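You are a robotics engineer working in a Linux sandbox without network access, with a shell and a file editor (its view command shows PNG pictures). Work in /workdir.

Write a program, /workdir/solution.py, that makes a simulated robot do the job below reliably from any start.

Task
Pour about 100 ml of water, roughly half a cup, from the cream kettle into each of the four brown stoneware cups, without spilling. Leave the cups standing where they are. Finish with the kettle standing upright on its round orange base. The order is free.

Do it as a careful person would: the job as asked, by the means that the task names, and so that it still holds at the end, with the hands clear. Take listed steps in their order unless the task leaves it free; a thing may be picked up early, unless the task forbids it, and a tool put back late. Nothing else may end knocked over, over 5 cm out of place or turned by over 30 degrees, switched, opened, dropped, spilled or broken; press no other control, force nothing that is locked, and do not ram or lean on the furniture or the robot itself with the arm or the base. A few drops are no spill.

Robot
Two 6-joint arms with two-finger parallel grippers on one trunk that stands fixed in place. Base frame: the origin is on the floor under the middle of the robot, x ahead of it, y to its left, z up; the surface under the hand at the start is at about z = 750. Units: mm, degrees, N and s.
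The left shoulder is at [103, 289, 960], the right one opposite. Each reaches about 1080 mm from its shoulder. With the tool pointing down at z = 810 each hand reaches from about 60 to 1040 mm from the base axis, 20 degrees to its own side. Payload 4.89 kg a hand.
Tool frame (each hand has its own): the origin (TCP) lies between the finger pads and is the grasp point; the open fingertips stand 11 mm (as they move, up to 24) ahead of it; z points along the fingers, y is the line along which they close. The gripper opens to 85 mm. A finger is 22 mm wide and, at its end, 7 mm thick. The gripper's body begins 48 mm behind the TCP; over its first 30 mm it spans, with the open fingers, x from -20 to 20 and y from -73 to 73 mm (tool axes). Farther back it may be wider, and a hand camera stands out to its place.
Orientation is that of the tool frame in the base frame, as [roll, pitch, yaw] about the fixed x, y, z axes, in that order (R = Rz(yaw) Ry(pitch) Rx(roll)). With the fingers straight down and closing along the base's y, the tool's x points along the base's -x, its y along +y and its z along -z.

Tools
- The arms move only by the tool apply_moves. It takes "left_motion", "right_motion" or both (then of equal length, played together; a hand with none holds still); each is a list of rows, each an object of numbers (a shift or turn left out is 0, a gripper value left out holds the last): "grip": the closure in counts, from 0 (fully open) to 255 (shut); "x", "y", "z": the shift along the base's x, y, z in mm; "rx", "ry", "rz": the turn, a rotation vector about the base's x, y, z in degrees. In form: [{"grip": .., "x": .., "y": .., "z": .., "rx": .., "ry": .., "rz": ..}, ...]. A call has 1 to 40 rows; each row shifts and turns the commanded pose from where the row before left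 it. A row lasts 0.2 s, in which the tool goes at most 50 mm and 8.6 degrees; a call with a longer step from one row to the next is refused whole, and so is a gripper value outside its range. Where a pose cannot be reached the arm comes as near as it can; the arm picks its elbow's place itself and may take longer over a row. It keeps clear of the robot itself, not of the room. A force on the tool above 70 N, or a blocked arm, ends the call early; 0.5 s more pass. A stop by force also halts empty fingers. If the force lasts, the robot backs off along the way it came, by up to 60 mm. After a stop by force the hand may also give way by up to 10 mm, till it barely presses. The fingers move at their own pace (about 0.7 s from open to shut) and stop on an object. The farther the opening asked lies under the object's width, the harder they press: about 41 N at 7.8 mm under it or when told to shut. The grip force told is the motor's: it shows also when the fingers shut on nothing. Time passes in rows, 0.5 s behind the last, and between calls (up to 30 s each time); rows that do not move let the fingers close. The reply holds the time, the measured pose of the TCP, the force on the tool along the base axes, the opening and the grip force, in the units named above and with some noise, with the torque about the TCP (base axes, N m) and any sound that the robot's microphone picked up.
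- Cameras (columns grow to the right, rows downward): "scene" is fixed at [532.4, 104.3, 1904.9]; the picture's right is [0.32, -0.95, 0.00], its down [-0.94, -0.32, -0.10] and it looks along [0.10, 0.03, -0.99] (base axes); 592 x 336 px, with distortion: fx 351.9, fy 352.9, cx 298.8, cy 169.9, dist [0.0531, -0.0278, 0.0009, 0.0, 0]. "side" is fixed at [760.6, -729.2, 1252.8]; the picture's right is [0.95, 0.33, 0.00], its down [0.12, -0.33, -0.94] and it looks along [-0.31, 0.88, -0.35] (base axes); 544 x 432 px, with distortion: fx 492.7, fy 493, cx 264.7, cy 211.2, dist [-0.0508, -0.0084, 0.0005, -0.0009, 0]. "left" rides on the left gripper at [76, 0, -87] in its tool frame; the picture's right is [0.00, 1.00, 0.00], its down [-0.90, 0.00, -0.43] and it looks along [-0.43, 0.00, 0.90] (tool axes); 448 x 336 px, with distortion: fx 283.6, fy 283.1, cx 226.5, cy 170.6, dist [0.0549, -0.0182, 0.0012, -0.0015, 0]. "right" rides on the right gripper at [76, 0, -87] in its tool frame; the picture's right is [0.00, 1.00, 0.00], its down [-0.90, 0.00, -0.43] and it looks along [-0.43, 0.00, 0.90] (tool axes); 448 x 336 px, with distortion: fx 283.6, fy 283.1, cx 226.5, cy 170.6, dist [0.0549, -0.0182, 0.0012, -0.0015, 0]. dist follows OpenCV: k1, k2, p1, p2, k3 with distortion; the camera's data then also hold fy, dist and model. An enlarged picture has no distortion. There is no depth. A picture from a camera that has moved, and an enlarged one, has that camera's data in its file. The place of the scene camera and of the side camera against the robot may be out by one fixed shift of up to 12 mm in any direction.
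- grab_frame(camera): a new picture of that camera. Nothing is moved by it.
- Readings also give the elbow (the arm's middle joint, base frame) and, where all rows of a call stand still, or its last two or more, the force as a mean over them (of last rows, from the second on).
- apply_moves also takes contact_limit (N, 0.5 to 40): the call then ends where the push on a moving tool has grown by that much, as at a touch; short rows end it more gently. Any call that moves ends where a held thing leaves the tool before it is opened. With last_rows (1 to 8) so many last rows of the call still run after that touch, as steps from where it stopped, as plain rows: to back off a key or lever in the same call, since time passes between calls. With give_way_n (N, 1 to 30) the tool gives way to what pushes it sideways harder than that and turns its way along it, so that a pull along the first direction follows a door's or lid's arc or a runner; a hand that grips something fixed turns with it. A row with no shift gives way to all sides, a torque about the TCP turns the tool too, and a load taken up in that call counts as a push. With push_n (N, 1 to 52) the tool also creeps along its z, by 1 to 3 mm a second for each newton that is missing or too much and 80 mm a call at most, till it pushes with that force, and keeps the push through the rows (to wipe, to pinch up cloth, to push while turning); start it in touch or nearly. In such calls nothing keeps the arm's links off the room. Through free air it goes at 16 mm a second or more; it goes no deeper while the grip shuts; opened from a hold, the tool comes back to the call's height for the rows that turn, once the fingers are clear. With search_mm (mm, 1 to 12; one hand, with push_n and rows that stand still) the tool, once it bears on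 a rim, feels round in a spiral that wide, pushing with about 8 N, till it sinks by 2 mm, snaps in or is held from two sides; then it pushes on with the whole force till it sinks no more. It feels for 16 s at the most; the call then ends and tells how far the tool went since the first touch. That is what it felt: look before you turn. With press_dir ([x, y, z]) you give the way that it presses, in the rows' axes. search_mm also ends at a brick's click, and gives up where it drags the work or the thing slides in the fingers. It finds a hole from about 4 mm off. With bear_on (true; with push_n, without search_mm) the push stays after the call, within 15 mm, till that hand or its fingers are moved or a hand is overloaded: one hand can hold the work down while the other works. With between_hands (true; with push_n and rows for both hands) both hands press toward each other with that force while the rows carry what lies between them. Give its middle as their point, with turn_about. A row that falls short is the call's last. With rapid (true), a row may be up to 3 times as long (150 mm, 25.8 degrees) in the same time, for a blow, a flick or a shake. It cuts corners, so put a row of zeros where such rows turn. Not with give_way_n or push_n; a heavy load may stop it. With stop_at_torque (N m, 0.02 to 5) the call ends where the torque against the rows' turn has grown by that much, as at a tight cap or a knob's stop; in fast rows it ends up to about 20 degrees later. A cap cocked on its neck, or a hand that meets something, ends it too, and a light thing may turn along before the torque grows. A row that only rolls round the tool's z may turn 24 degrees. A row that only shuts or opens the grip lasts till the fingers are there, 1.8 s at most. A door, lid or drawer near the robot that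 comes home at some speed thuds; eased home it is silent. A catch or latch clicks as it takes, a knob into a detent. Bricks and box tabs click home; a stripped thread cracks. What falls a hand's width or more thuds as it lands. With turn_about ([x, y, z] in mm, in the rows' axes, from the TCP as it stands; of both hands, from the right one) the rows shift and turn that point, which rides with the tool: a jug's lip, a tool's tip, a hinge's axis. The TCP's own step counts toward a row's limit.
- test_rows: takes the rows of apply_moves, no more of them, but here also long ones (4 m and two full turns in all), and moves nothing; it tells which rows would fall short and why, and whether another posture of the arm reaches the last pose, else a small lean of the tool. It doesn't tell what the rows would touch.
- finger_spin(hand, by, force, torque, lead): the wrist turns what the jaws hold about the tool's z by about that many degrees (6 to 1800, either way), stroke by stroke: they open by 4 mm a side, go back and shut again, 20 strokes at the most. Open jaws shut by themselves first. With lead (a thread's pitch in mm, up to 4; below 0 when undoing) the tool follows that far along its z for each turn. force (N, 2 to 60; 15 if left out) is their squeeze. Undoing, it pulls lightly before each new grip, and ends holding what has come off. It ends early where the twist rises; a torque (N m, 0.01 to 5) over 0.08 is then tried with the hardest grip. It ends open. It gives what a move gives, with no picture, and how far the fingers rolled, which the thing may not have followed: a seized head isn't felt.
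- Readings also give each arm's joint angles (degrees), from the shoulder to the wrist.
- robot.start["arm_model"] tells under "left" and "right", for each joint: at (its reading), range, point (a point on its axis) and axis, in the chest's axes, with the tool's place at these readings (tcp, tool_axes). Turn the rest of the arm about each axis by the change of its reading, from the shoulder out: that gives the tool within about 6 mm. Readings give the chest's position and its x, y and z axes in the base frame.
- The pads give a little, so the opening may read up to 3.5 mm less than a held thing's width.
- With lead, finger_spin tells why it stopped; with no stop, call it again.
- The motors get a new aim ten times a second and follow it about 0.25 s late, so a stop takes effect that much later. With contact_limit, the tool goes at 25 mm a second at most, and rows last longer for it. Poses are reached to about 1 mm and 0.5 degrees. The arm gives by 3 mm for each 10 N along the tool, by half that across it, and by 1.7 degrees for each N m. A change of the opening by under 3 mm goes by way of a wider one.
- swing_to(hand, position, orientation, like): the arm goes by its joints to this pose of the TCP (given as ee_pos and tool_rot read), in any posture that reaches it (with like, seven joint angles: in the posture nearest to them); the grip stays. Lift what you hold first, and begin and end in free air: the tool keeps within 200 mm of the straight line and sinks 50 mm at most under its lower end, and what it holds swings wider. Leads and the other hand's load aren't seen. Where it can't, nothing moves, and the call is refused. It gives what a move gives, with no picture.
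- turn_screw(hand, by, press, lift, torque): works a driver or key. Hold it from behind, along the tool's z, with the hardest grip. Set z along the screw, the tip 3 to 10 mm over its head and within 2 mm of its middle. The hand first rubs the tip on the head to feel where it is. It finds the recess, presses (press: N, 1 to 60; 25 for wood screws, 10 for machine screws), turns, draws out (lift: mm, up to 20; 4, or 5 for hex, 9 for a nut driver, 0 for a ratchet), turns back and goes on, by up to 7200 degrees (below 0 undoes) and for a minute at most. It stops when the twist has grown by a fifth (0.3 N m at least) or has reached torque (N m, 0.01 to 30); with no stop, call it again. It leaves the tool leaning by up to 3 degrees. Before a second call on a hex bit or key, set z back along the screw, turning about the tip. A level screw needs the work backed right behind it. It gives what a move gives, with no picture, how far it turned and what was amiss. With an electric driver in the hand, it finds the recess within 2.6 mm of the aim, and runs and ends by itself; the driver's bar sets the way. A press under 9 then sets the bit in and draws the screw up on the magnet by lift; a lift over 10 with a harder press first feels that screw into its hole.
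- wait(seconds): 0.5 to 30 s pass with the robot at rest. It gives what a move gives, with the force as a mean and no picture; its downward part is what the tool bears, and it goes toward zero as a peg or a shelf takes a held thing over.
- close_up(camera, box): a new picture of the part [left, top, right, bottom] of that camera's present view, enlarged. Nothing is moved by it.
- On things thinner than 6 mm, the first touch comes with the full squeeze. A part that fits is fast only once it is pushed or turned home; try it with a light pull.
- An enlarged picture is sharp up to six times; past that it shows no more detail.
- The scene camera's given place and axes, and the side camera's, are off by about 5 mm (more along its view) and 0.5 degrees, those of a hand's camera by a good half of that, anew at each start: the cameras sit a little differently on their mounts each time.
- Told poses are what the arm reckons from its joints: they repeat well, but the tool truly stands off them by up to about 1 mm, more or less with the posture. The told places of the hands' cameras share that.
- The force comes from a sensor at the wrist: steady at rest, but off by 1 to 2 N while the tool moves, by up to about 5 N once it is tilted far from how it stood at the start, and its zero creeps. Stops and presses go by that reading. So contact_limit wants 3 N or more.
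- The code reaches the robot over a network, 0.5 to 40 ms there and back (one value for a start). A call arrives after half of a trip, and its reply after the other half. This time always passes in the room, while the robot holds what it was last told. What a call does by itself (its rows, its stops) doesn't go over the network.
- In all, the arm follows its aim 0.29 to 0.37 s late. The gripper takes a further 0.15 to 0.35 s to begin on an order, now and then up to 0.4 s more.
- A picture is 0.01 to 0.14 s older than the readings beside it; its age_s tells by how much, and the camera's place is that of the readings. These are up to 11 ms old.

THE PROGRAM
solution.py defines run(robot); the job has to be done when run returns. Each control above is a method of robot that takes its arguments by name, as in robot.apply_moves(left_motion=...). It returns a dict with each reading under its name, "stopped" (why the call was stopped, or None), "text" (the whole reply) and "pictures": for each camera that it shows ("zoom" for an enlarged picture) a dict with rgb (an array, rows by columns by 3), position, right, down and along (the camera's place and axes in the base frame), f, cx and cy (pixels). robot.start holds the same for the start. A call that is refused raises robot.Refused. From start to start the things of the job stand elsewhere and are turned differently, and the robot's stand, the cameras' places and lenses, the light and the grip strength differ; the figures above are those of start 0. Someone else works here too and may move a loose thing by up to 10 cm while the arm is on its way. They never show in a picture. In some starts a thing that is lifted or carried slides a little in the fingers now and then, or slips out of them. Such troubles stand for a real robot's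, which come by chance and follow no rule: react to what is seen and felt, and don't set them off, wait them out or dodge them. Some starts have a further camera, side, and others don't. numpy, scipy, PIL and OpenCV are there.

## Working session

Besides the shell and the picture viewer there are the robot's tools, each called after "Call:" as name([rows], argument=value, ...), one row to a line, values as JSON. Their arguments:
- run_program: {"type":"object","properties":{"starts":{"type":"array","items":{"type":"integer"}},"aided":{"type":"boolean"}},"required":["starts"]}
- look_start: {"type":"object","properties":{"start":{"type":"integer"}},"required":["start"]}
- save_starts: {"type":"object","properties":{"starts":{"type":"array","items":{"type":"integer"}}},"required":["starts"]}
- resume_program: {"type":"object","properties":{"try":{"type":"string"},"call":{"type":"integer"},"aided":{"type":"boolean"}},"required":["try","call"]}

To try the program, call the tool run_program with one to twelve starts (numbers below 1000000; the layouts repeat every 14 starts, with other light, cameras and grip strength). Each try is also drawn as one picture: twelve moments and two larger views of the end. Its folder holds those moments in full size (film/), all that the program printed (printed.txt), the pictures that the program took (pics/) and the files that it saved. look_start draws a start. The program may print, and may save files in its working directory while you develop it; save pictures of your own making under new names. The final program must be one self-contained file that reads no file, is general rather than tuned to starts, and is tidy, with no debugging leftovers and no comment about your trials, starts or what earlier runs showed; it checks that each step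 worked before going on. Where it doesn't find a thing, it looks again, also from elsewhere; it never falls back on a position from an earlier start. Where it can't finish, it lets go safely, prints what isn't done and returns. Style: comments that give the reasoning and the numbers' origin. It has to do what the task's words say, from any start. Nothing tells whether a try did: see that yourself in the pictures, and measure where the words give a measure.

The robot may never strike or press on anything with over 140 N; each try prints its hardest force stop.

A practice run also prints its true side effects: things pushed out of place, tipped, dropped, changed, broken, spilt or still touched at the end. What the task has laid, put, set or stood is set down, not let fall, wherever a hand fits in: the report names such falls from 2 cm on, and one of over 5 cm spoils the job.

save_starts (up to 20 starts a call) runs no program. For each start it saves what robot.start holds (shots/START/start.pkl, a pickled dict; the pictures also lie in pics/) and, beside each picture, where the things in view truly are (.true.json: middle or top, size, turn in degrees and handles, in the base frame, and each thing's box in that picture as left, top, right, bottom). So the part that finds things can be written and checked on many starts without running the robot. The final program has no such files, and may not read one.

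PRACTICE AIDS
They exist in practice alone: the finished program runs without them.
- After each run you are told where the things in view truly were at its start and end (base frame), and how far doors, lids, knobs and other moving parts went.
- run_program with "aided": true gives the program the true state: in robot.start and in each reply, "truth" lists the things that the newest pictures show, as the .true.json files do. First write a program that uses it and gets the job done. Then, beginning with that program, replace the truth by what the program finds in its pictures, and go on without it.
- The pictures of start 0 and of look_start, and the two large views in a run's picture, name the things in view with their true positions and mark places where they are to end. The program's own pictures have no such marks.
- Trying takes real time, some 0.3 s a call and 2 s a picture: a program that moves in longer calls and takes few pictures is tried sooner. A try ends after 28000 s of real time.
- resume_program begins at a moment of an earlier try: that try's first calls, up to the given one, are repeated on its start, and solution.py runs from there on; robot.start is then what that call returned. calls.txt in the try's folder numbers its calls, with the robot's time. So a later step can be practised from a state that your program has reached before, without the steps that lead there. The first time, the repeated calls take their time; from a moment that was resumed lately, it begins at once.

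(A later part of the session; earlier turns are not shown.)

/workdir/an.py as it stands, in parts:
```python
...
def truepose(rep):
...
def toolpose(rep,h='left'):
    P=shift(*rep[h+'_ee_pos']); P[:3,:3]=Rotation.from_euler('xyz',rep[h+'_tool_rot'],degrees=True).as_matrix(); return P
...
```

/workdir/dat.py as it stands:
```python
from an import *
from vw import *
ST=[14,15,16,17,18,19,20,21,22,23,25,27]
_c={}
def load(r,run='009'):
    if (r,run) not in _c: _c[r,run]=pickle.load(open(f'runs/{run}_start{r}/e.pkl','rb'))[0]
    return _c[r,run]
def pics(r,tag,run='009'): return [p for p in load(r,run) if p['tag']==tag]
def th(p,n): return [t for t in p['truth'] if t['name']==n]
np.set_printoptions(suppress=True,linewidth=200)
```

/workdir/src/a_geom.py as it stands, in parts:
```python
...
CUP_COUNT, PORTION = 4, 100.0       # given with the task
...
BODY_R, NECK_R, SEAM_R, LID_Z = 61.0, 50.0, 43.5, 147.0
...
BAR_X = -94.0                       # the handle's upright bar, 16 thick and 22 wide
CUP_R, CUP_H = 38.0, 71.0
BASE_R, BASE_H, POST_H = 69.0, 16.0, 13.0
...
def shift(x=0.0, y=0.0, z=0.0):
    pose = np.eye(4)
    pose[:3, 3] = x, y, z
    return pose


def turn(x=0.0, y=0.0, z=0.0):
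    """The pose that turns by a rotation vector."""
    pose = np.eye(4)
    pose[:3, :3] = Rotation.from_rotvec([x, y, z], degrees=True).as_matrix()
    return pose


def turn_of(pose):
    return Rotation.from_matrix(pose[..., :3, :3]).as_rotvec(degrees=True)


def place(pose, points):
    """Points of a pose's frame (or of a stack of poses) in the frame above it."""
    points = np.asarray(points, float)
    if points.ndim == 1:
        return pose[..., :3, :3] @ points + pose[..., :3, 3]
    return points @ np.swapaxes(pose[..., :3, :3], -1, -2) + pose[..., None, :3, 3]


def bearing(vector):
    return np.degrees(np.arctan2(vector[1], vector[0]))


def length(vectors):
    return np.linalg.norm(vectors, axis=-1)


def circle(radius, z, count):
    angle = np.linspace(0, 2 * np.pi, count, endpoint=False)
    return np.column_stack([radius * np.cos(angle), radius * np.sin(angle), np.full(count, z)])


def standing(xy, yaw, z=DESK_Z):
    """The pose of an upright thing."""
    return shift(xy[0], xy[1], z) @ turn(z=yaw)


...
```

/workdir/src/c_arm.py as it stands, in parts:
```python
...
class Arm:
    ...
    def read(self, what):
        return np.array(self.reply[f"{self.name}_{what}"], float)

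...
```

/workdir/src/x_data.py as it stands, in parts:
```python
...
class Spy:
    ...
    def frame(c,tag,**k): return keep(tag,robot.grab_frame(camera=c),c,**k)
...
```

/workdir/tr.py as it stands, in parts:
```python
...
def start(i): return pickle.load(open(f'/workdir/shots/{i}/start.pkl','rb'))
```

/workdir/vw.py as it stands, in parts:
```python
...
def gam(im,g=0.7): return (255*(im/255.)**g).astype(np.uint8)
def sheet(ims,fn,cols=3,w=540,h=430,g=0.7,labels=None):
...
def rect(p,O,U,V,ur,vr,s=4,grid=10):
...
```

View /workdir/v/a.png

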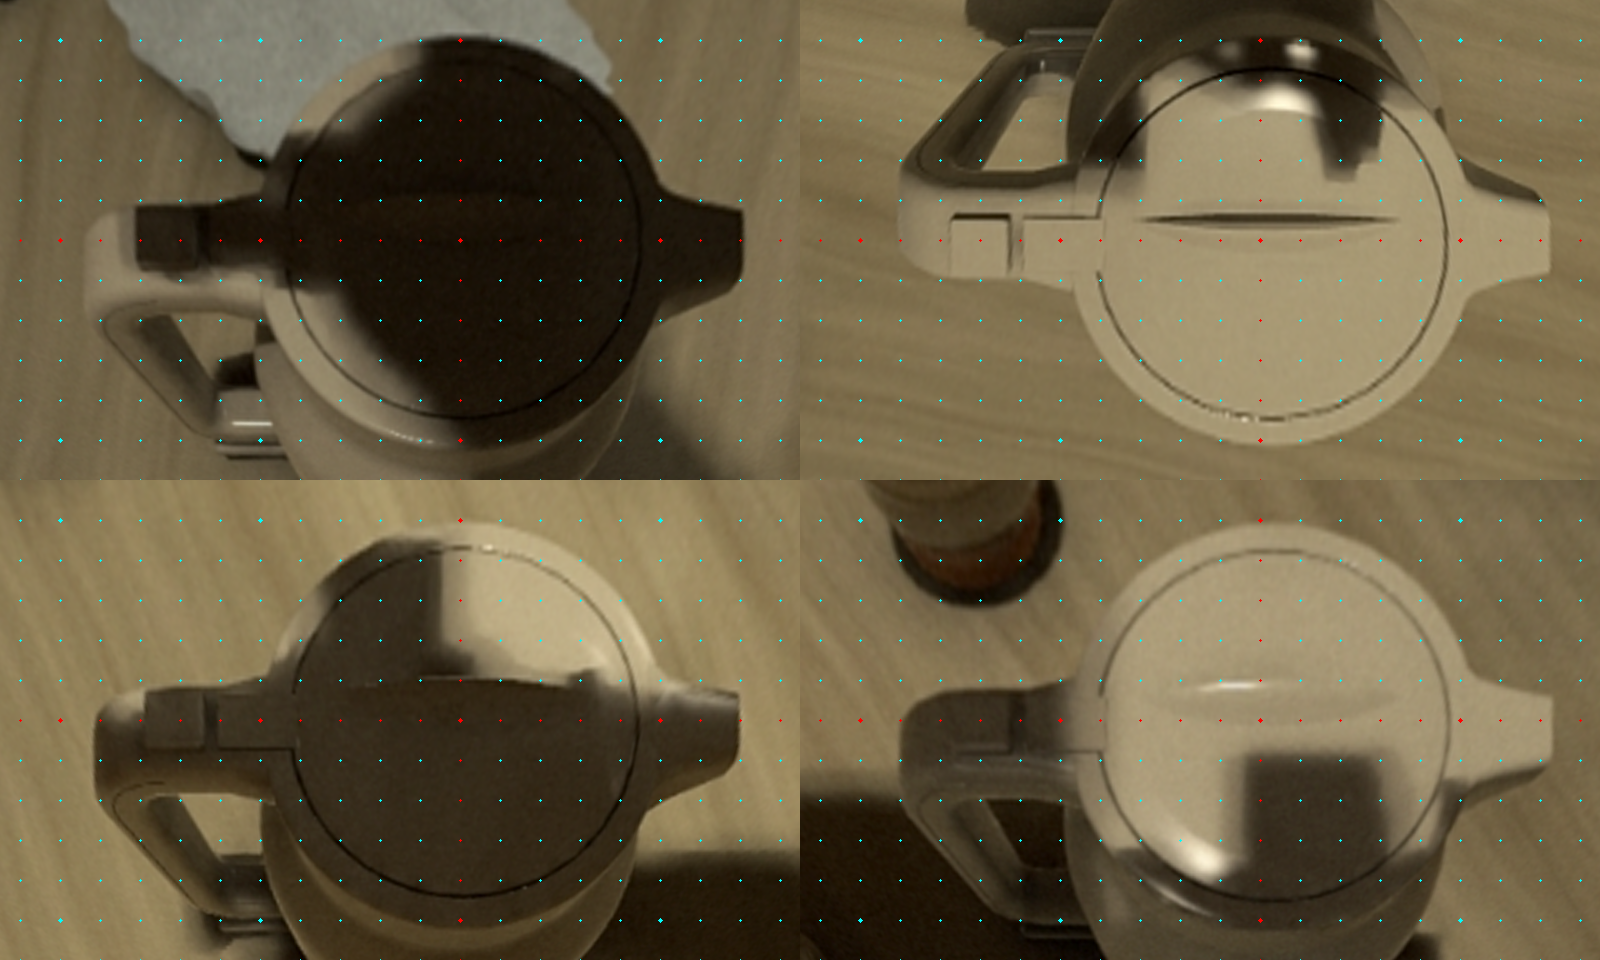

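View /workdir/v/b.png

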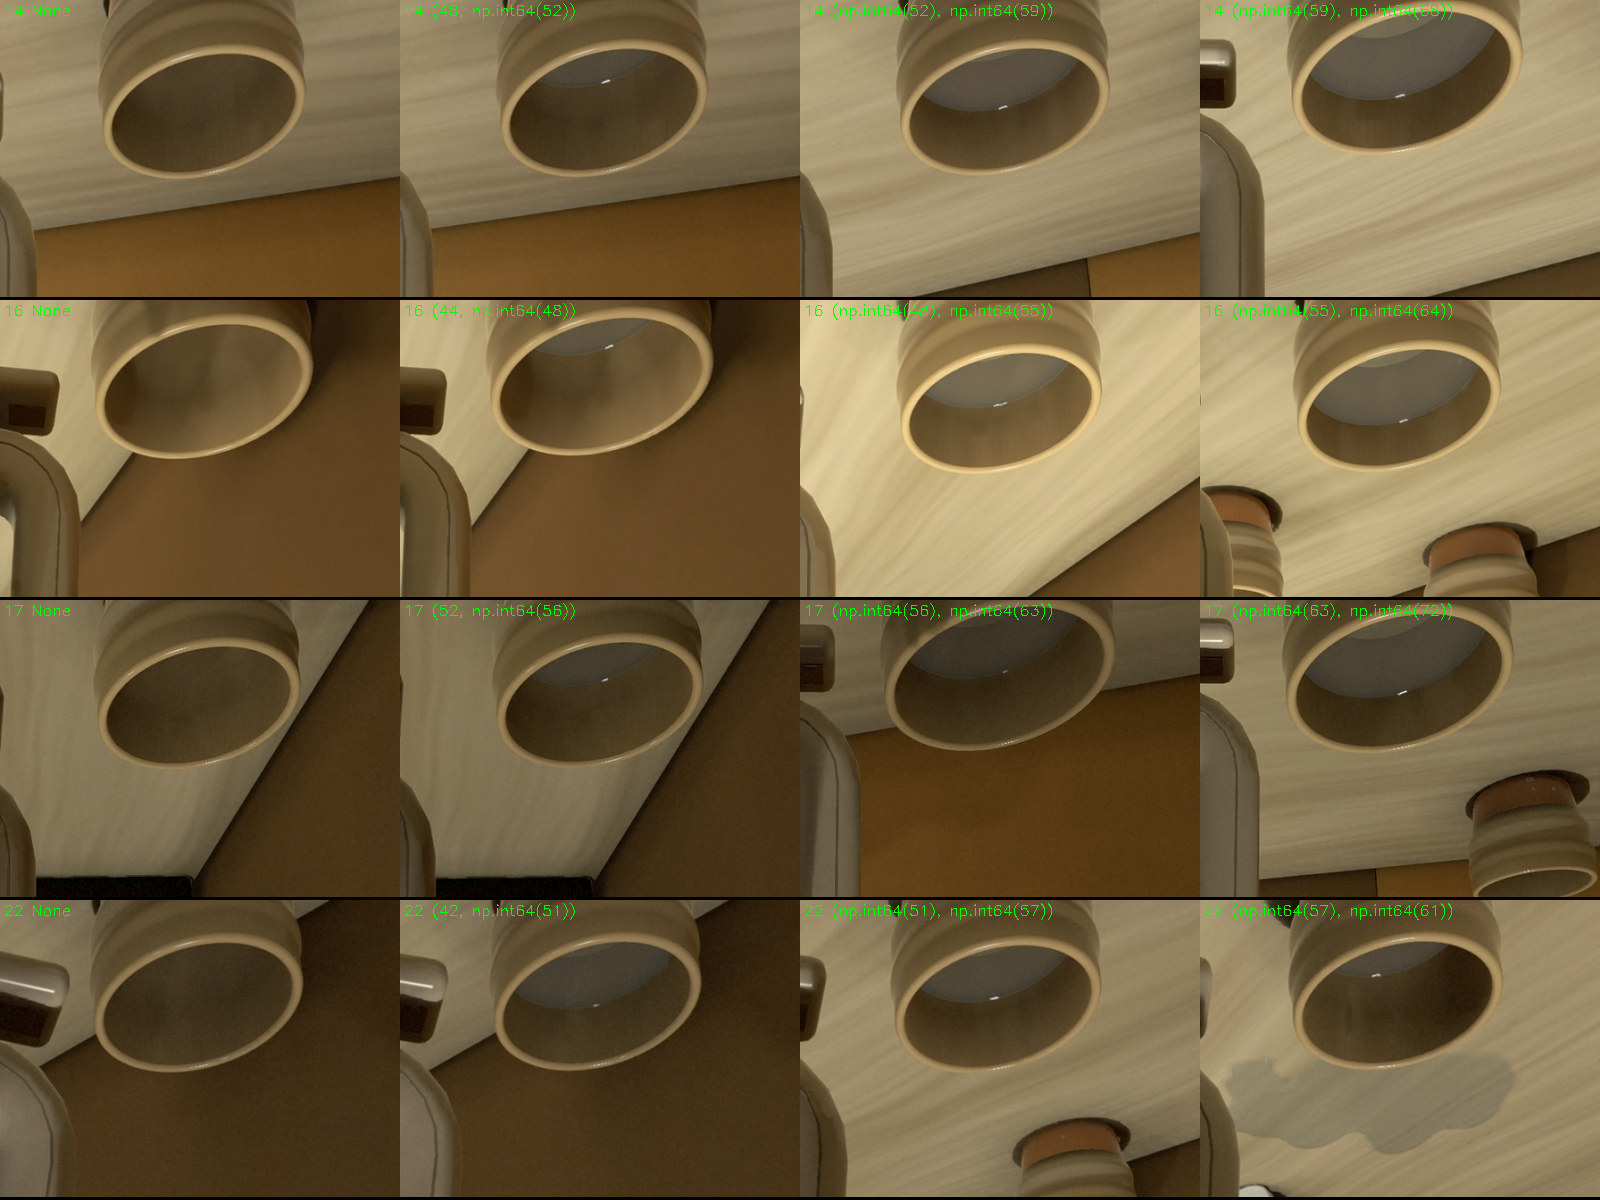

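```bash
cd /workdir && cat > src/b_vision.py <<'E'
# ---------------------------------------------------------------- seeing

class View:
    """A picture that can be asked what it shows at points of the room."""

    def __init__(self, picture, offset):
        self.picture = picture
        self.eye = picture["position"] + offset     # offset: the mount's error, once known
        self.axes = np.array([picture[axis] for axis in ("right", "down", "along")])
        self.size = np.array(picture["rgb"].shape[1::-1])
        # In logarithms a contrast is the same in light and shade, and under any cast.
        self.light = np.log(cv2.GaussianBlur(picture["rgb"].astype(np.float32), (0, 0), 0.8) + 6)

    def pixels(self, points):
        lens = self.picture
        x, y, depth = np.moveaxis((points - self.eye) @ self.axes.T, -1, 0)
        x, y = x / np.maximum(depth, 1), y / np.maximum(depth, 1)
        if "dist" in lens:
            k1, k2, p1, p2, k3 = lens["dist"]
            r2 = np.minimum(x * x + y * y, 2)       # farther out the polynomial folds back
            gain = 1 + r2 * (k1 + r2 * (k2 + r2 * k3))
            x, y = (x * gain + 2 * p1 * x * y + p2 * (r2 + 2 * x * x),
                    y * gain + 2 * p2 * x * y + p1 * (r2 + 2 * y * y))
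        return np.stack([lens["cx"] + x * lens["f"],
                         lens["cy"] + y * lens.get("fy", lens["f"])], -1).astype(np.float32)

    def at(self, points):
        """Log red, green and blue at a table of points; NaN outside the picture."""
        return cv2.remap(self.light, self.pixels(points), None, cv2.INTER_LINEAR,
                         borderValue=(np.nan,) * 3)

    def across(self, poses, outline, *offsets):
        """The same along an outline at each of some poses, moved outward by each offset."""
        return [self.at(place(poses, outline[:, 0] + offset * outline[:, 1])) for offset in offsets]


def stitch(frame, tiles, scale):
    """One picture from enlarged tiles; they all share the frame's viewpoint."""
    def matrix(lens):
        return (np.array([[lens["f"], 0, lens["cx"]], [0, lens["f"], lens["cy"]], [0, 0, 1]])
                @ [lens["right"], lens["down"], lens["along"]])

    whole = {key: frame[key] for key in ("position", "right", "down", "along")}
    whole.update({key: frame[key] * scale for key in ("f", "cx", "cy")})
    height, width = np.multiply(frame["rgb"].shape[:2], scale)
    whole["rgb"] = np.zeros((height, width, 3), np.uint8)
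    for tile in tiles:
        cv2.warpPerspective(tile["rgb"], matrix(whole) @ np.linalg.inv(matrix(tile)), (width, height),
                            whole["rgb"], borderMode=cv2.BORDER_TRANSPARENT)
    return whole


def ring(radius, z, count=40):
    """An outline is a list of points, each with its outward direction."""
    return np.stack([circle(radius, z, count), circle(1, 0, count)], 1)


def stroke(start, end, outward, count=8):
    return np.stack([np.linspace(start, end, count), np.tile(outward, (count, 1))], 1)


def mirrored(*outlines):
    half = np.vstack(outlines)
    return np.vstack([half, half * (1, -1, 1)])


def vote(contrast, clear):
    """The share of an outline that shows a contrast; no single glare can outvote the rest."""
    return np.nan_to_num(np.tanh(contrast / clear)).mean(-1)


SEAM, NECK, RIM = ring(SEAM_R, LID_Z), ring(NECK_R, LID_Z - 2), ring(RIM_R, CUP_H - 1)
SPOUT_AND_HANDLE = mirrored(stroke((53, 12.5, 146), (68, 8, 146), (0.3, 0.95, 0)),
                            stroke((70, 1, 146), (70, 6, 146), (1, 0, 0), 4),
                            stroke((-56, 11, 142), (-88, 10, 139), (0, 1, 0), 10))
BASE_EDGE, BASE_HUB = ring(BASE_R - 2, BASE_H - 3), ring(20, BASE_H)
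DESK_CORNER = np.vstack([stroke((0, -120, 0), (0, -850, 0), (1, 0, 0), 24),
                         stroke((-120, 0, 0), (-600, 0, 0), (0, 1, 0), 24)])
OPEN_FINGERS = mirrored(stroke((-9, 42.5, 11), (9, 42.5, 11), (0, -0.9, 0.4), 12),
                        stroke((-11, 42.5, 8), (-11, 42.5, -22), (-0.4, -0.9, 0), 12),
                        stroke((11, 50, 8), (11, 50, -22), (0.6, 0.8, 0), 12),
                        stroke((11, 44, 11), (11, 48, 11), (0.8, 0, 0.6), 6))


def lid_score(view, poses):
    """A thin dark seam inside an edge; shadows may make either side of that the darker."""
    inner, seam, outer = (light.mean(-1) for light in view.across(poses, SEAM, -2.5, 0, 2.5))
    top, beside = view.across(poses, NECK, -2, 2)
    return 0.8 * vote(np.minimum(inner, outer) - seam, 0.04) + 0.2 * vote(length(top - beside), 0.15)


def kettle_score(view, poses):
    top, beside = view.across(poses, SPOUT_AND_HANDLE, -1.2, 1.2)
    return 0.75 * lid_score(view, poses) + 0.25 * vote(length(top - beside), 0.2)


def cup_score(view, poses):
    """A light rim round a dark inside."""
    inside, rim, outside = (light[..., 0] for light in view.across(poses, RIM, -4, 0, 4))
    return 0.8 * vote(rim - inside, 0.25) + 0.2 * vote(rim - outside, 0.25)


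def base_score(view, poses):
    """An orange disc (far more red than blue) with a black hub."""
    disc, desk = (light[..., 0] - light[..., 2] for light in view.across(poses, BASE_EDGE, -6, 6))
    hub, top = (light[..., 0] for light in view.across(poses, BASE_HUB, -1.5, 1.5))
    return 0.5 * vote(disc - desk, 0.4) + 0.5 * vote(top - hub, 0.8)


def corner_score(view, poses):
    """The pale desk ends at walls that are darker, most of all in blue."""
    desk, wall = (light[..., 2] for light in view.across(poses, DESK_CORNER, -2.5, 2.5))
    return vote(desk - wall, 0.5)


def fingers_score(view, poses):
    finger, behind = (light[..., 0] for light in view.across(poses, OPEN_FINGERS, -0.5, 0.5))
    return vote(behind - finger, 1.0)


def score_map(score, view, pose, reach, step):
    """A grid of level shifts of a pose, and their scores."""
    xs, ys = (np.arange(-half, half + step / 2, step) for half in np.broadcast_to(reach, 2))
    poses = np.tile(pose, (len(xs), len(ys), 1, 1))
    poses[..., 0, 3] += xs[:, None]
    poses[..., 1, 3] += ys
    return poses, np.array([score(view, row) for row in poses])


def polish(score, view, pose, moves):
    """Climbs to the nearest peak by ever smaller steps; gives its pose and score."""
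    for size in (2, 1, 1, 0.5, 0.5, 0.25):
        poses = np.array([moves(pose, *steps) for steps in itertools.product((0, -size, size), repeat=3)])
        scores = score(view, poses)
        pose = poses[scores.argmax()]
    return pose, scores.max()


def slid_and_turned(pose, x, y, yaw):
    return shift(x, y) @ pose @ turn(z=yaw)


def seek(score, view, pose, reach, step=2.0):
    """The best match within reach of a pose, and its score."""
    poses, scores = score_map(score, view, pose, reach, step)
    return polish(score, view, poses[np.unravel_index(scores.argmax(), scores.shape)], slid_and_turned)


def find_kettle(view, pose, reach):
    """First the round lid, then the turn at which spout and handle fit."""
    lid, _ = seek(lid_score, view, pose, reach, 1.5)
    poses = np.array([lid @ turn(z=yaw) for yaw in range(0, 360, 2)])
    return polish(kettle_score, view, poses[kettle_score(view, poses).argmax()], slid_and_turned)


def find_cups(view, pose, reach):
    """Poses and scores of the best cups; no two can stand closer than their width."""
    poses, scores = score_map(cup_score, view, pose, reach, 2.0)
    for _ in range(CUP_COUNT):
        found = poses[np.unravel_index(scores.argmax(), scores.shape)]
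        scores[length(poses[..., :2, 3] - found[:2, 3]) < 1.8 * CUP_R] = -1
        yield polish(cup_score, view, found, slid_and_turned)


def mount_error(view, tool):
    """How far a hand's camera sits off its told place (tool axes), by its own fingers."""
    poses = np.array([tool @ shift(*steps) for steps in itertools.product(range(-6, 7), repeat=3)])
    seen, score = polish(fingers_score, view, poses[fingers_score(view, poses).argmax()],
                         lambda pose, *steps: pose @ shift(*steps))
    return -(np.linalg.inv(tool) @ seen)[:3, 3], score


E
sed -i 's/^CUP_R, CUP_H = 38.0, 71.0/CUP_R, RIM_R, CUP_H = 38.0, 35.0, 71.0/' src/a_geom.py
cat >> dat.py <<'E'
exec(open('src/b_vision.py').read())
E
cat > t4.py <<'E'
from dat import *
import time,dat
from multiprocessing import Pool
Z=np.zeros(3)
def f(r):
    S=pics(r,'scene')[0]; v=View(stitch(S,pics(r,'tile'),3),Z); K,cups,base,fw,lw=lay(r%14); t0=time.time()
    C,cs=seek(corner_score,v,standing((1000,600),0),150,3)
    mid=standing((680,100),0); R=(360,540)
    k,ks=find_kettle(v,mid,R); b,bs=seek(base_score,v,mid,R,3)
    dat.CUP_COUNT=5; cc=list(find_cups(v,mid,R)); d=k[:2,3]-K[:2,3]
    P,s=score_map(lid_score,v,mid,R,3); s[length(P[...,:2,3]-k[:2,3])<15]=0
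    o=f'{r} corner {(C[:2,3]-(fw,lw)-d).round()} {bearing(C[:,0]):.1f} {cs:.2f} k {d.round()} {turn_of(k@np.linalg.inv(K))[2]:.1f} {ks:.2f}/{s.max():.2f} b {(b[:2,3]-base-d).round()} {bs:.2f} cups '
    o+=' '.join(f'{min(length(c[:2,3]-d-q) for q in cups):.0f}:{s:.2f}' for c,s in cc)
    return o+f' {time.time()-t0:.0f}s'
if __name__=='__main__': print(*Pool(4).map(f,ST),sep='\n')
E
nproc; OMP_NUM_THREADS=1 python t4.py
```

```text
2
14 corner [-2.  0.] 0.0 0.97 k [-11.   9.] -0.0 0.94/0.09 b [-2. -0.] 0.96 cups 2:0.82 1:0.80 1:0.71 1:0.57 640:0.41 15s
15 corner [-2.  2.] 0.0 0.97 k [-10.   5.] -0.8 0.93/0.08 b [-2.  0.] 0.95 cups 2:0.85 1:0.81 1:0.80 2:0.75 196:0.32 14s
16 corner [5. 1.] 0.0 0.90 k [-1. -3.] -1.3 0.91/0.08 b [ 3. -1.] 0.94 cups 2:0.83 2:0.81 2:0.77 3:0.43 462:0.42 12s
17 corner [-1.  7.] 0.0 0.94 k [-9. 15.] -0.0 0.97/0.14 b [-2.  4.] 0.94 cups 1:0.85 2:0.82 2:0.80 3:0.82 204:0.36 14s
18 corner [0. 3.] 0.0 0.85 k [ 1. -3.] 0.8 0.90/0.16 b [-4.  3.] 0.94 cups 5:0.86 2:0.81 2:0.82 3:0.74 656:0.39 14s
19 corner [-0. -2.] 0.0 0.96 k [-5.  1.] -0.8 0.93/0.04 b [-0. -2.] 0.92 cups 2:0.89 1:0.83 2:0.77 1:0.75 296:0.38 15s
20 corner [ 1. -1.] 0.0 0.85 k [  6. -13.] -1.2 0.93/0.11 b [ 0. -2.] 0.95 cups 2:0.92 1:0.83 1:0.83 1:0.71 206:0.34 15s
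21 corner [1. 4.] 0.0 0.83 k [-13.   3.] 0.5 0.96/0.12 b [1. 2.] 0.93 cups 1:0.84 2:0.83 2:0.84 2:0.50 351:0.38 14s
22 corner [2. 4.] 0.0 0.93 k [ 8. -8.] -0.0 0.95/0.11 b [-1.  2.] 0.92 cups 1:0.86 2:0.75 3:0.78 2:0.73 147:0.37 15s
23 corner [-3. -2.] 0.0 0.91 k [-9.  3.] 1.0 0.95/0.16 b [-2. -3.] 0.96 cups 2:0.85 1:0.87 2:0.86 0:0.55 156:0.35 14s
25 corner [-6. -2.] 0.2 0.79 k [17. -1.] -0.3 0.79/0.05 b [-10.  -2.] 0.90 cups 3:0.81 7:0.76 7:0.79 5:0.71 213:0.37 13s
27 corner [2. 7.] 0.0 0.95 k [-1. -5.] -0.5 0.93/0.15 b [-0.  4.] 0.93 cups 2:0.83 3:0.78 1:0.77 2:0.78 302:0.40 13s
```

```bash
cd /workdir && cat > t5.py <<'E'
from dat import *
import dat
Z=np.zeros(3); ims=[];lab=[]; D=[]
for r in ST:
    S=pics(r,'scene')[0]; w=stitch(S,pics(r,'tile'),3); v=View(w,Z)
    dat.CUP_COUNT=6; cc=sorted(find_cups(v,standing((680,100),0),(360,540)),key=lambda c:-c[1])
    if r in (14,16,21,23,27,20):
      for c,s in cc[2:]:
        ims.append(rect(w,place(c,(0,0,70)),(1,0,0),(0,1,0),(-55,55),(-55,55),s=2,grid=0)); lab.append(f'{r} {s:.2f}')
sheet(ims,'v/a.png',cols=8,w=220,h=220,g=0.9,labels=lab)
E
python t5.py
```

```text
(no output)
```

View /workdir/v/a.png

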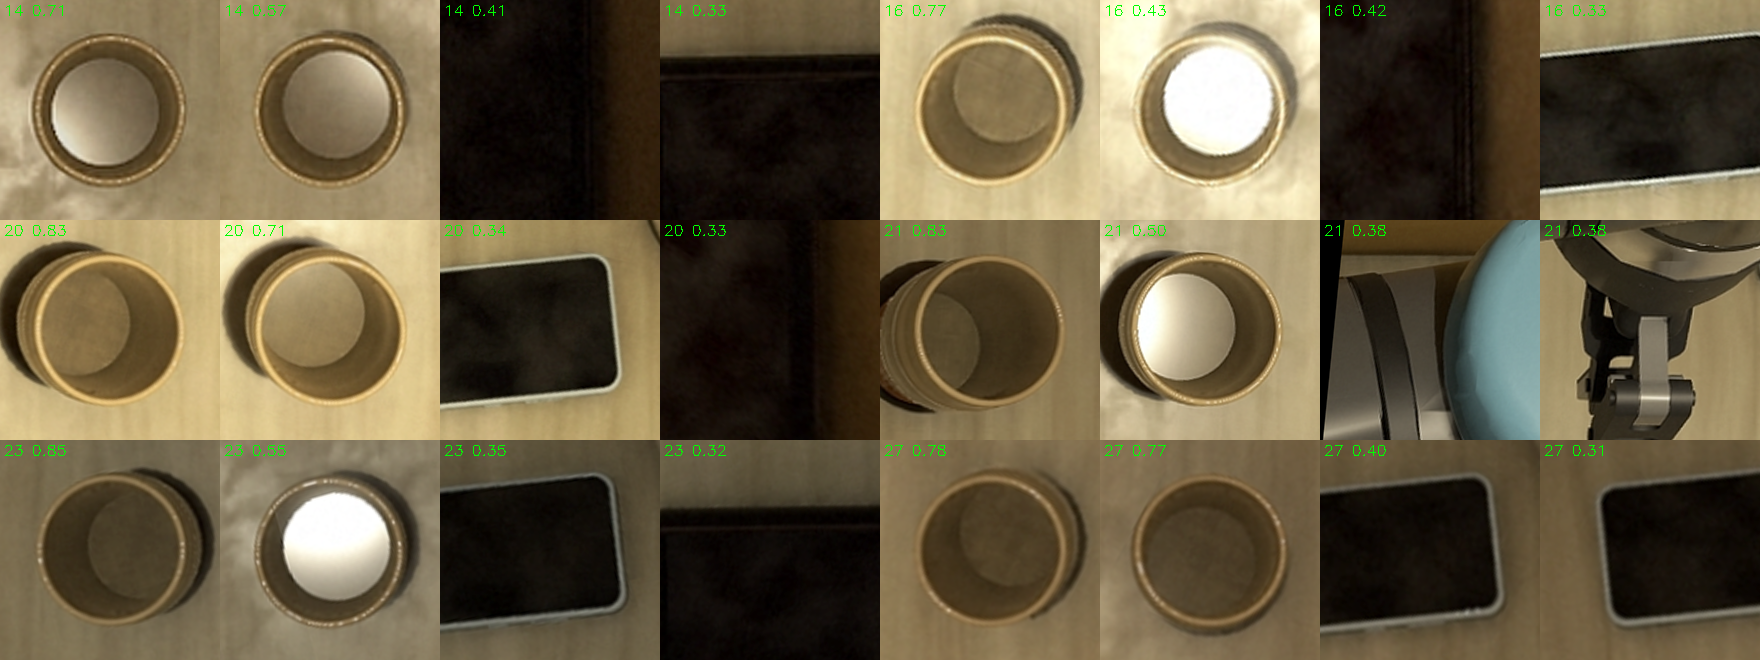

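```bash
cd /workdir && python - <<'E'
s=open('src/b_vision.py').read()
a=s.index('def cup_score'); b=s.index('def base_score')
s=s[:a]+'''def cup_score(view, poses):
    """A rim that is browner than the desk and lighter than the inside, but for glare there."""
    inside, rim, outside, desk = view.across(poses, RIM, -3.5, 0, 3.5, 12)
    brown = (rim - desk) @ (1, 0, -1)
    return (0.55 * vote(np.maximum((rim - inside)[..., 0], 0), 0.2)
            + 0.15 * vote((rim - outside)[..., 0], 0.25) + 0.3 * vote(brown, 0.1))


'''+s[b:]
open('src/b_vision.py','w').write(s)
E
sed -i 's/^CUP_R, RIM_R, CUP_H = 38.0, 35.0, 71.0/CUP_R, RIM_R, CUP_H = 38.0, 35.5, 71.0/' src/a_geom.py
cat > t5.py <<'E'
from dat import *
import dat
Z=np.zeros(3)
for r in ST:
    S=pics(r,'scene')[0]; w=stitch(S,pics(r,'tile'),3); v=View(w,Z); K,cups,base,fw,lw=lay(r%14)
    dat.CUP_COUNT=5; cc=sorted(find_cups(v,standing((680,100),0),(360,540)),key=lambda c:-c[1])
    o=f'{r} '+' '.join(f'{s:.2f}' for c,s in cc[2:])
    p=pics(r,'fingers')[0]; m,s=mount_error(View(p,Z),p['tool']); o+=f' | m {m.round(1)} {s:.2f}'
    st=start(r); m2,s=mount_error(View(st['pictures']['left'],Z),toolpose(st)); o+=f' {(m2-m).round(1)} {s:.2f}'
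    p=pics(r,'k_look')[0]; K=truepose(p)[0]
    for mm in (Z,m):
        k,s=find_kettle(View(p,p['tool'][:3,:3]@mm),K,30); D=np.linalg.inv(K)@k; o+=f' | k {D[:2,3].round(1)}'
    o+=f' {turn_of(D)[2]:.1f} {s:.2f}'
    print(o)
E
python t5.py
```

```text
14 0.83 0.82 0.32 | m [-1.5  1.   3.7] 0.49 [-0.5 -0.5 -0.7] 0.46 | k [ 0.6 -0.6] | k [-0.4  0.6] -3.5 0.77
15 0.78 0.73 0.34 | m [-2.  -1.5  0.5] 0.40 [ 1.5  0.2 -0.2] 0.38 | k [ 2.4 -0.6] | k [ 0.9 -2.8] -0.0 0.87
16 0.70 0.54 0.35 | m [-1.2 -0.  -3.5] 0.44 [-0.   0.  -0.2] 0.39 | k [ 1.  -2.5] | k [ 1.7 -0. ] -3.0 0.85
17 0.77 0.75 0.32 | m [-4.3  2.   5.8] 0.43 [ 0.5  0.2 -6. ] 0.41 | k [ 0.8 -1.3] | k [-3.   3.9] -0.5 0.37
18 0.81 0.73 0.34 | m [-0.8 -0.5 -0.8] 0.47 [ 0.2  0.  -1. ] 0.43 | k [-1.2 -0.1] | k [-0.9  0.9] -0.7 0.67
19 0.84 0.81 0.36 | m [ 1.   2.  -1.2] 0.44 [-0.8  0.5 -0.8] 0.39 | k [2.8 0.4] | k [ 0.7 -0.3] -2.2 0.83
20 0.73 0.63 0.35 | m [0.2 2.5 1.2] 0.46 [ 0.  -0.   0.2] 0.39 | k [3.9 3.5] | k [1.4 2.8] 1.0 0.65
21 0.77 0.59 0.37 | m [-2.8 -2.2  4.8] 0.50 [ 0.   0.  -0.5] 0.43 | k [-0.3  3.2] | k [1.1 2.7] 0.3 0.76
22 0.74 0.70 0.36 | m [-2.   3.5  1.3] 0.44 [-0.7 -0.5 -0.3] 0.37 | k [ 2.9 -1.7] | k [-0.7  0.2] -0.7 0.82
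23 0.81 0.75 0.36 | m [ 2.  -2.  -1.2] 0.39 [-1.5 -0.   0.8] 0.44 | k [ 1.5 -1.5] | k [-0.9  0.7] -0.5 0.90
25 0.72 0.70 0.32 | m [ 0.2  0.5 -1.5] 0.46 [ 0.   0.  -0.8] 0.39 | k [0.3 4.3] | k [-0.4  4.5] -0.8 0.90
27 0.82 0.77 0.34 | m [-3.2 -0.8  0.5] 0.47 [ 0.5  0.2 -0.2] 0.43 | k [0.1 1.5] | k [-0.6 -2. ] -0.7 0.74
```

```bash
cd /workdir && cat > t3.py <<'E'
from dat import *
Z=np.zeros(3); ims=[]
for r in (18,25):
    p=pics(r,'fingers')[0]; v=View(p,Z); m,s=mount_error(v,p['tool']); v=View(p,p['tool'][:3,:3]@m)
    im=cv2.resize(gam(p['rgb'],0.5),None,fx=6,fy=6,interpolation=cv2.INTER_CUBIC)
    for u in v.pixels(place(p['tool'],OPEN_FINGERS[:,0])): cv2.circle(im,tuple(((u+.5)*6).astype(int).tolist()),2,(255,0,0),-1)
    ims+=[im[205*6:,20*6:150*6],im[205*6:,300*6:430*6]]
sheet(ims,'v/a.png',cols=4,w=480,h=480,g=1)
E
python t3.py
```

```text
(no output)
```

View /workdir/v/a.png

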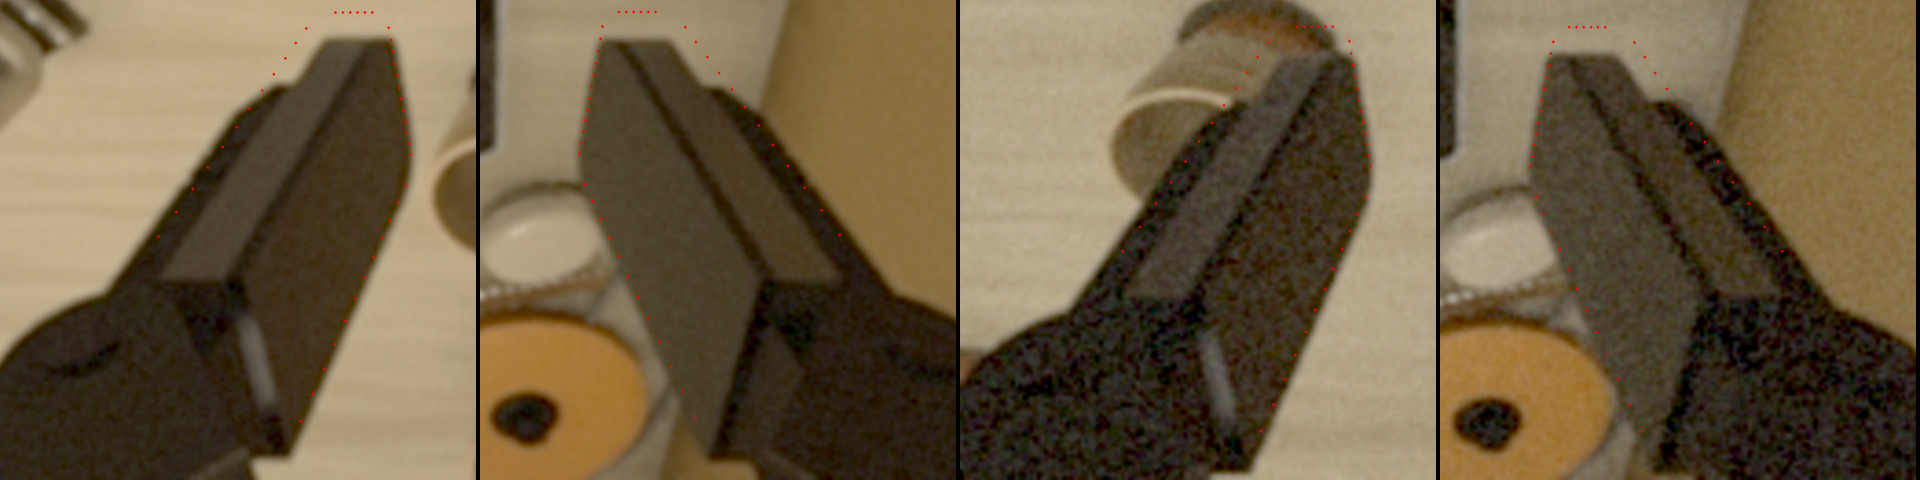

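```bash
cd /workdir && cat > t3.py <<'E'
from dat import *
import dat
from scipy.optimize import minimize
Z=np.zeros(3)
V=[(View(p,Z),p['tool']) for r in ST for p in pics(r,'fingers')]+[(View(start(i)['pictures'][h],Z),toolpose(start(i),h)) for i in range(28) for h in ('left','right') if h=='right' or i not in ST]
def mk(q):
    zt,xn,xf,yi,yo=q
    dat.OPEN_FINGERS=mirrored(stroke((xf+2,yi,zt),(xn-2,yi,zt),(0,-1,0),10),stroke((xf,yi,zt-3),(xf,yi,-22),(-0.4,-0.9,0),10),stroke((7,yo,-2),(7,yo,-20),(0.6,0.8,0),10),stroke((xn,44,zt),(xn,48,zt),(0.8,0,0.6),10))
q=np.array([7,11,-11,42.5,54.])
for it in range(3):
    mk(q); M=[mount_error(*v) for v in V]; m=np.array([x[0] for x in M]); s=np.array([x[1] for x in M]); print(q.round(2),m.mean(0).round(2),m.std(0).round(2),np.sort(s)[[0,1,2,10,28,-1]].round(2))
    m-=m.mean(0)
    def f(q): mk(q); return -np.mean([fingers_score(v,(T@shift(*-x))[None])[0] for (v,T),x in zip(V,m)])
    q=minimize(f,q,method='Powell',options=dict(xtol=.02,ftol=1e-4),bounds=[(a-2,a+2) for a in q]).x
print(q)
E
python t3.py
```

```text
[  7.   11.  -11.   42.5  54. ] [-2.03 -0.12 -0.91] [1.99 2.01 3.77] [0.31 0.34 0.34 0.41 0.48 0.58]
[ 7.24  9.95 -9.01 42.14 56.  ] [-0.26  0.06 -2.12] [1.94 1.87 2.77] [0.36 0.4  0.42 0.59 0.68 0.79]
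[ 9.22 10.29 -8.62 42.07 56.29] [ 0.08  0.02 -0.13] [1.88 1.86 2.89] [0.37 0.42 0.44 0.57 0.67 0.79]
[ 9.36779728 10.1942712  -8.67949693 42.07426928 56.26604813]
```

```bash
cd /workdir && cat > t3.py <<'E'
from dat import *
import dat
Z=np.zeros(3)
def mk(q):
    zt,xn,xf,yi,yo=q
    dat.OPEN_FINGERS=mirrored(stroke((xf+2,yi,zt),(xn-2,yi,zt),(0,-1,0),10),stroke((xf,yi,zt-3),(xf,yi,-22),(-0.4,-0.9,0),10),stroke((7,yo,0),(7,yo,-16),(0.6,0.8,0),10),stroke((xn,44,zt),(xn,48,zt),(0.8,0,0.6),10))
mk([9.4,10.2,-8.7,42.07,56.3]); ims=[]
xyz=lambda p,*s:shift(*s)@p
for r in ST:
    p=pics(r,'fingers')[0]; m,s=mount_error(View(p,Z),p['tool']); o=f'{r} m {m.round(1)} {s:.2f}'
    if r in (17,25):
      v=View(p,p['tool'][:3,:3]@m); im=cv2.resize(gam(p['rgb'],0.5),None,fx=6,fy=6,interpolation=cv2.INTER_CUBIC)
      for u in v.pixels(place(p['tool'],dat.OPEN_FINGERS[:,0])): cv2.circle(im,tuple(((u+.5)*6).astype(int).tolist()),3,(255,0,0),-1)
      ims+=[im[205*6:,20*6:150*6],im[205*6:,300*6:430*6]]
    for mm in (Z,m):
        E=[]
        for p in pics(r,'c_0'):
            c=standing(p['at'],0); k,s=seek(cup_score,View(p,p['tool'][:3,:3]@mm),c,20); E.append([*place(turn(z=-bearing(p['tool'][:,2])),k[:3,3]-c[:3,3])[:2],s])
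        p=pics(r,'b_look')[0]; c=standing(p['at'],0); k,s=seek(base_score,View(p,p['tool'][:3,:3]@mm),c,20); b=np.r_[place(turn(z=-bearing(p['tool'][:,2])),k[:3,3]-c[:3,3])[:2],s]
        p=pics(r,'k_look')[0]; c=truepose(p)[0]; k,s=find_kettle(View(p,p['tool'][:3,:3]@mm),c,20); kk=np.r_[place(turn(z=-bearing(p['tool'][:,2])),k[:3,3]-c[:3,3])[:2],s]
        o+=f' | c {np.mean(E,0).round(1)} b {b.round(1)} k {kk.round(1)}'
    print(o)
sheet(ims,'v/a.png',cols=4,w=400,h=400,g=1)
E
python t3.py
```

```text
14 m [0.8 0.8 2.2] 0.72 | c [0.9 0.5 0.8] b [3.2 0.2 0.8] k [-0.1 -0.5  0.6] | c [-0.3  0.1  0.8] b [ 1.8 -0.2  0.8] k [-1.5  0.3  0.8]
15 m [ 1.2 -1.5 -0.3] 0.72 | c [1.5 2.6 0.8] b [2.2 2.1 0.8] k [0.6 2.4 0.9] | c [-0.6  1.4  0.8] b [-0.2  0.8  0.8] k [-0.6  0.7  0.9]
16 m [ 1.  -0.  -4.5] 0.78 | c [-1.7 -2.6  0.7] b [ 0.5 -1.9  0.8] k [-2.5 -1.   0.7] | c [-2.3 -1.5  0.7] b [-1.  -0.8  0.8] k [-2.  -2.   0.9]
17 m [-1.8  2.  -0.8] 0.70 | c [-2.3 -3.1  0.8] b [-3.  -2.6  0.8] k [-1.3 -0.8  0.8] | c [ 0.4 -0.4  0.7] b [0.1 0.2 0.8] k [1.1 1.3 0.8]
18 m [ 2.  -0.5 -2. ] 0.73 | c [1.2 0.4 0.7] b [ 0.2 -0.3  0.8] k [-0.1  1.2  0.6] | c [-1.8 -0.3  0.7] b [-2.8 -0.8  0.8] k [-1.8  0.9  0.7]
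19 m [ 2.2  2.  -2.5] 0.80 | c [ 1.5 -2.7  0.7] b [ 2.2 -2.3  0.7] k [ 0.4 -2.8  0.8] | c [-2.1 -0.7  0.7] b [-1.   0.   0.7] k [-1.  -1.1  0.8]
20 m [2.8 2.5 1. ] 0.75 | c [ 3.6 -1.2  0.7] b [5.5 0.3 0.7] k [ 3.5 -3.9  0.6] | c [-0.3  0.2  0.7] b [0.9 1.3 0.8] k [-0.1 -1.5  0.7]
21 m [-0.  -2.2  3.5] 0.75 | c [1.1 2.7 0.7] b [0.6 3.  0.8] k [ 0.  -0.2  0.3] | c [ 0.9 -0.6  0.8] b [ 0.5 -0.3  0.8] k [-0.1 -1.   0.7]
22 m [0.3 3.2 0.5] 0.76 | c [-0.  -3.1  0.7] b [-1.  -3.6  0.8] k [-1.7 -2.9  0.8] | c [-0.7  0.1  0.7] b [-1.2 -0.5  0.8] k [-2.1  0.4  0.8]
23 m [ 3.8 -2.  -1.7] 0.74 | c [5.2 1.5 0.8] b [6.7 0.4 0.8] k [0.9 1.  0.9] | c [-0.4 -0.1  0.8] b [ 0.8 -0.4  0.8] k [-1.9 -0.6  0.9]
25 m [ 3.3  0.5 -2.5] 0.69 | c [ 5.7 -0.4  0.8] b [4.9 0.8 0.8] k [ 4.3 -0.3  0.9] | c [ 0.6 -0.5  0.8] b [-0.2  0.3  0.8] k [1.5 0.6 0.9]
27 m [-0.5 -0.8 -0.2] 0.77 | c [-0.7  1.   0.7] b [0.2 2.1 0.8] k [-1.5  0.1  0.7] | c [-0.2  0.1  0.7] b [1.  1.2 0.8] k [-0.8 -0.7  0.7]
```

View /workdir/v/a.png

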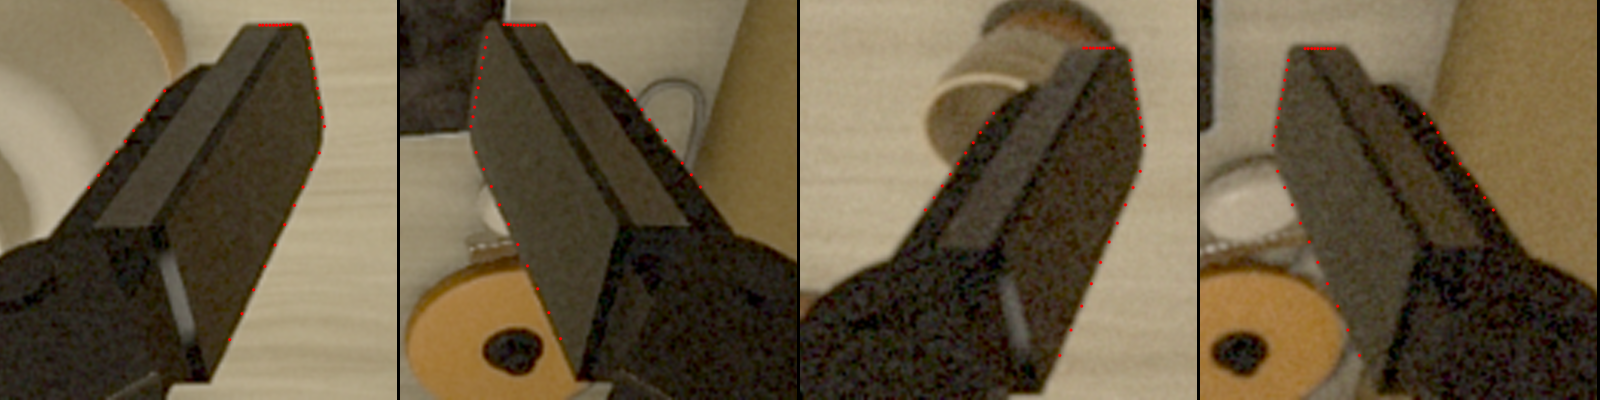

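```bash
cd /workdir && python - <<'E'
s=open('src/b_vision.py').read()
a=s.index('OPEN_FINGERS ='); b=s.index('def lid_score')
s=s[:a]+'''OPEN_FINGERS = mirrored(stroke((-7, 42.1, 9.4), (8, 42.1, 9.4), (0, -1, 0)),
                        stroke((-9.1, 42.1, 6), (-9.1, 42.1, -22), (-0.4, -0.9, 0)),
                        stroke((6.6, 56.3, 0), (6.6, 56.3, -16), (0.6, 0.8, 0)),
                        stroke((9.8, 44, 9.4), (9.8, 48, 9.4), (0.8, 0, 0.6)))


'''+s[b:]
s+='''def water_line(view, cup):
    """The height at which the far wall's brown turns to the water's grey, and its score."""
    eye = place(np.linalg.inv(cup), view.eye)
    arc = np.radians(bearing(-eye) + np.linspace(-50, 50, 41))
    heights = np.arange(12, CUP_H - 6, 0.25)
    wall = np.stack(np.broadcast_arrays(INSIDE_R * np.cos(arc), INSIDE_R * np.sin(arc),
                                        heights[:, None]), -1)
    grey = view.at(place(cup, wall)) @ (-1, 0, 1)
    at_rim = wall + (eye - wall) * (CUP_H - wall[..., 2:]) / (eye[2] - wall[..., 2:])
    grey[length(at_rim[..., :2]) > INSIDE_R] = np.nan       # hidden behind the near rim
    scores = vote(grey[:-8] - grey[8:], 0.2)                # from 1 mm under to 1 mm over
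    return heights[4 + scores.argmax()], scores.max()


'''
open('src/b_vision.py','w').write(s)
E
sed -i 's/^CUP_R, RIM_R, CUP_H = 38.0, 35.5, 71.0/CUP_R, RIM_R, INSIDE_R, CUP_H = 38.0, 35.5, 33.0, 71.0/' src/a_geom.py
cat > t3.py <<'E'
from dat import *
Z=np.zeros(3); D=[]
for r in ST:
    p=pics(r,'fingers')[0]; m,s=mount_error(View(p,Z),p['tool']); o=f'{r}'
    p=pics(r,'k_look')[0]; c=truepose(p)[0]; k,s=find_kettle(View(p,p['tool'][:3,:3]@m),c,20); o+=f' yaw {turn_of(k@np.linalg.inv(c))[2]:.1f} {s:.2f} |'
    for p in pics(r,'c_0')+pics(r,'c_w'):
        v=View(p,p['tool'][:3,:3]@m); c,s=seek(cup_score,v,standing(p['at'],0),20); h,s=water_line(v,c); t=p.get('tilts',(0,0)); 
        o+=f' {t[1]-t[0]}:{h:.1f}/{s:.2f}' if t[1] else f' {s:.2f}'
        if t[1]: D.append((t[1]-t[0],h,t[1]))
    print(o)
D=np.array(D)
for d in (4,6,7,9): print(d*13.55,D[D[:,0]==d,1].mean(),D[D[:,0]==d,1].std())
E
python t3.py
```

```text
14 yaw -3.7 0.77 | 0.15 0.12 0.15 0.11 4:29.5/0.81 7:42.0/0.99 9:47.8/0.99 6:32.0/0.98
15 yaw -0.0 0.86 | 0.15 0.14 0.14 0.13 4:29.8/0.80 7:38.2/0.98 9:49.5/0.99 6:30.5/0.94
16 yaw -3.2 0.86 | 0.09 0.12 0.12 0.11 4:25.5/0.77 7:40.0/0.97 9:50.0/0.99 6:33.8/0.97
17 yaw -1.2 0.81 | 0.09 0.13 0.13 0.19 4:32.2/0.90 7:39.8/0.98 9:47.0/0.99 6:27.5/0.87
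18 yaw -0.5 0.68 | 0.15 0.13 0.16 0.13 4:31.0/0.87 7:40.2/0.98 9:42.0/0.99
19 yaw -2.5 0.84 | 0.13 0.14 0.18 0.19 4:32.8/0.91 7:37.5/0.98 9:39.5/0.98
20 yaw 1.0 0.65 | 0.09 0.14 0.14 0.14 4:32.2/0.83 7:34.5/0.96
21 yaw -0.2 0.73 | 0.11 0.16 0.14 0.14 4:29.0/0.87 7:32.0/0.98
22 yaw -0.7 0.81 | 0.11 0.13 0.15 0.17 9:43.8/0.97 6:37.8/0.99 4:27.8/0.76 7:38.2/1.00
23 yaw -0.2 0.90 | 0.15 0.13 0.13 0.15 4:25.2/0.68 7:39.5/0.99 9:49.2/1.00 6:29.5/0.89
25 yaw -1.0 0.90 | 0.11 0.13 0.13 0.14 9:46.8/0.96 6:39.2/0.97 4:27.0/0.77 7:35.0/0.99
27 yaw -0.7 0.74 | 0.11 0.12 0.11 0.13 9:49.8/0.96 6:33.0/0.97 4:20.8/0.58 7:33.0/1.00
54.2 28.5625 3.386746533671118
81.30000000000001 32.90625 3.739438251596087
94.85000000000001 37.5 3.0276503540974917
121.95 46.525 3.4359314603175655
```

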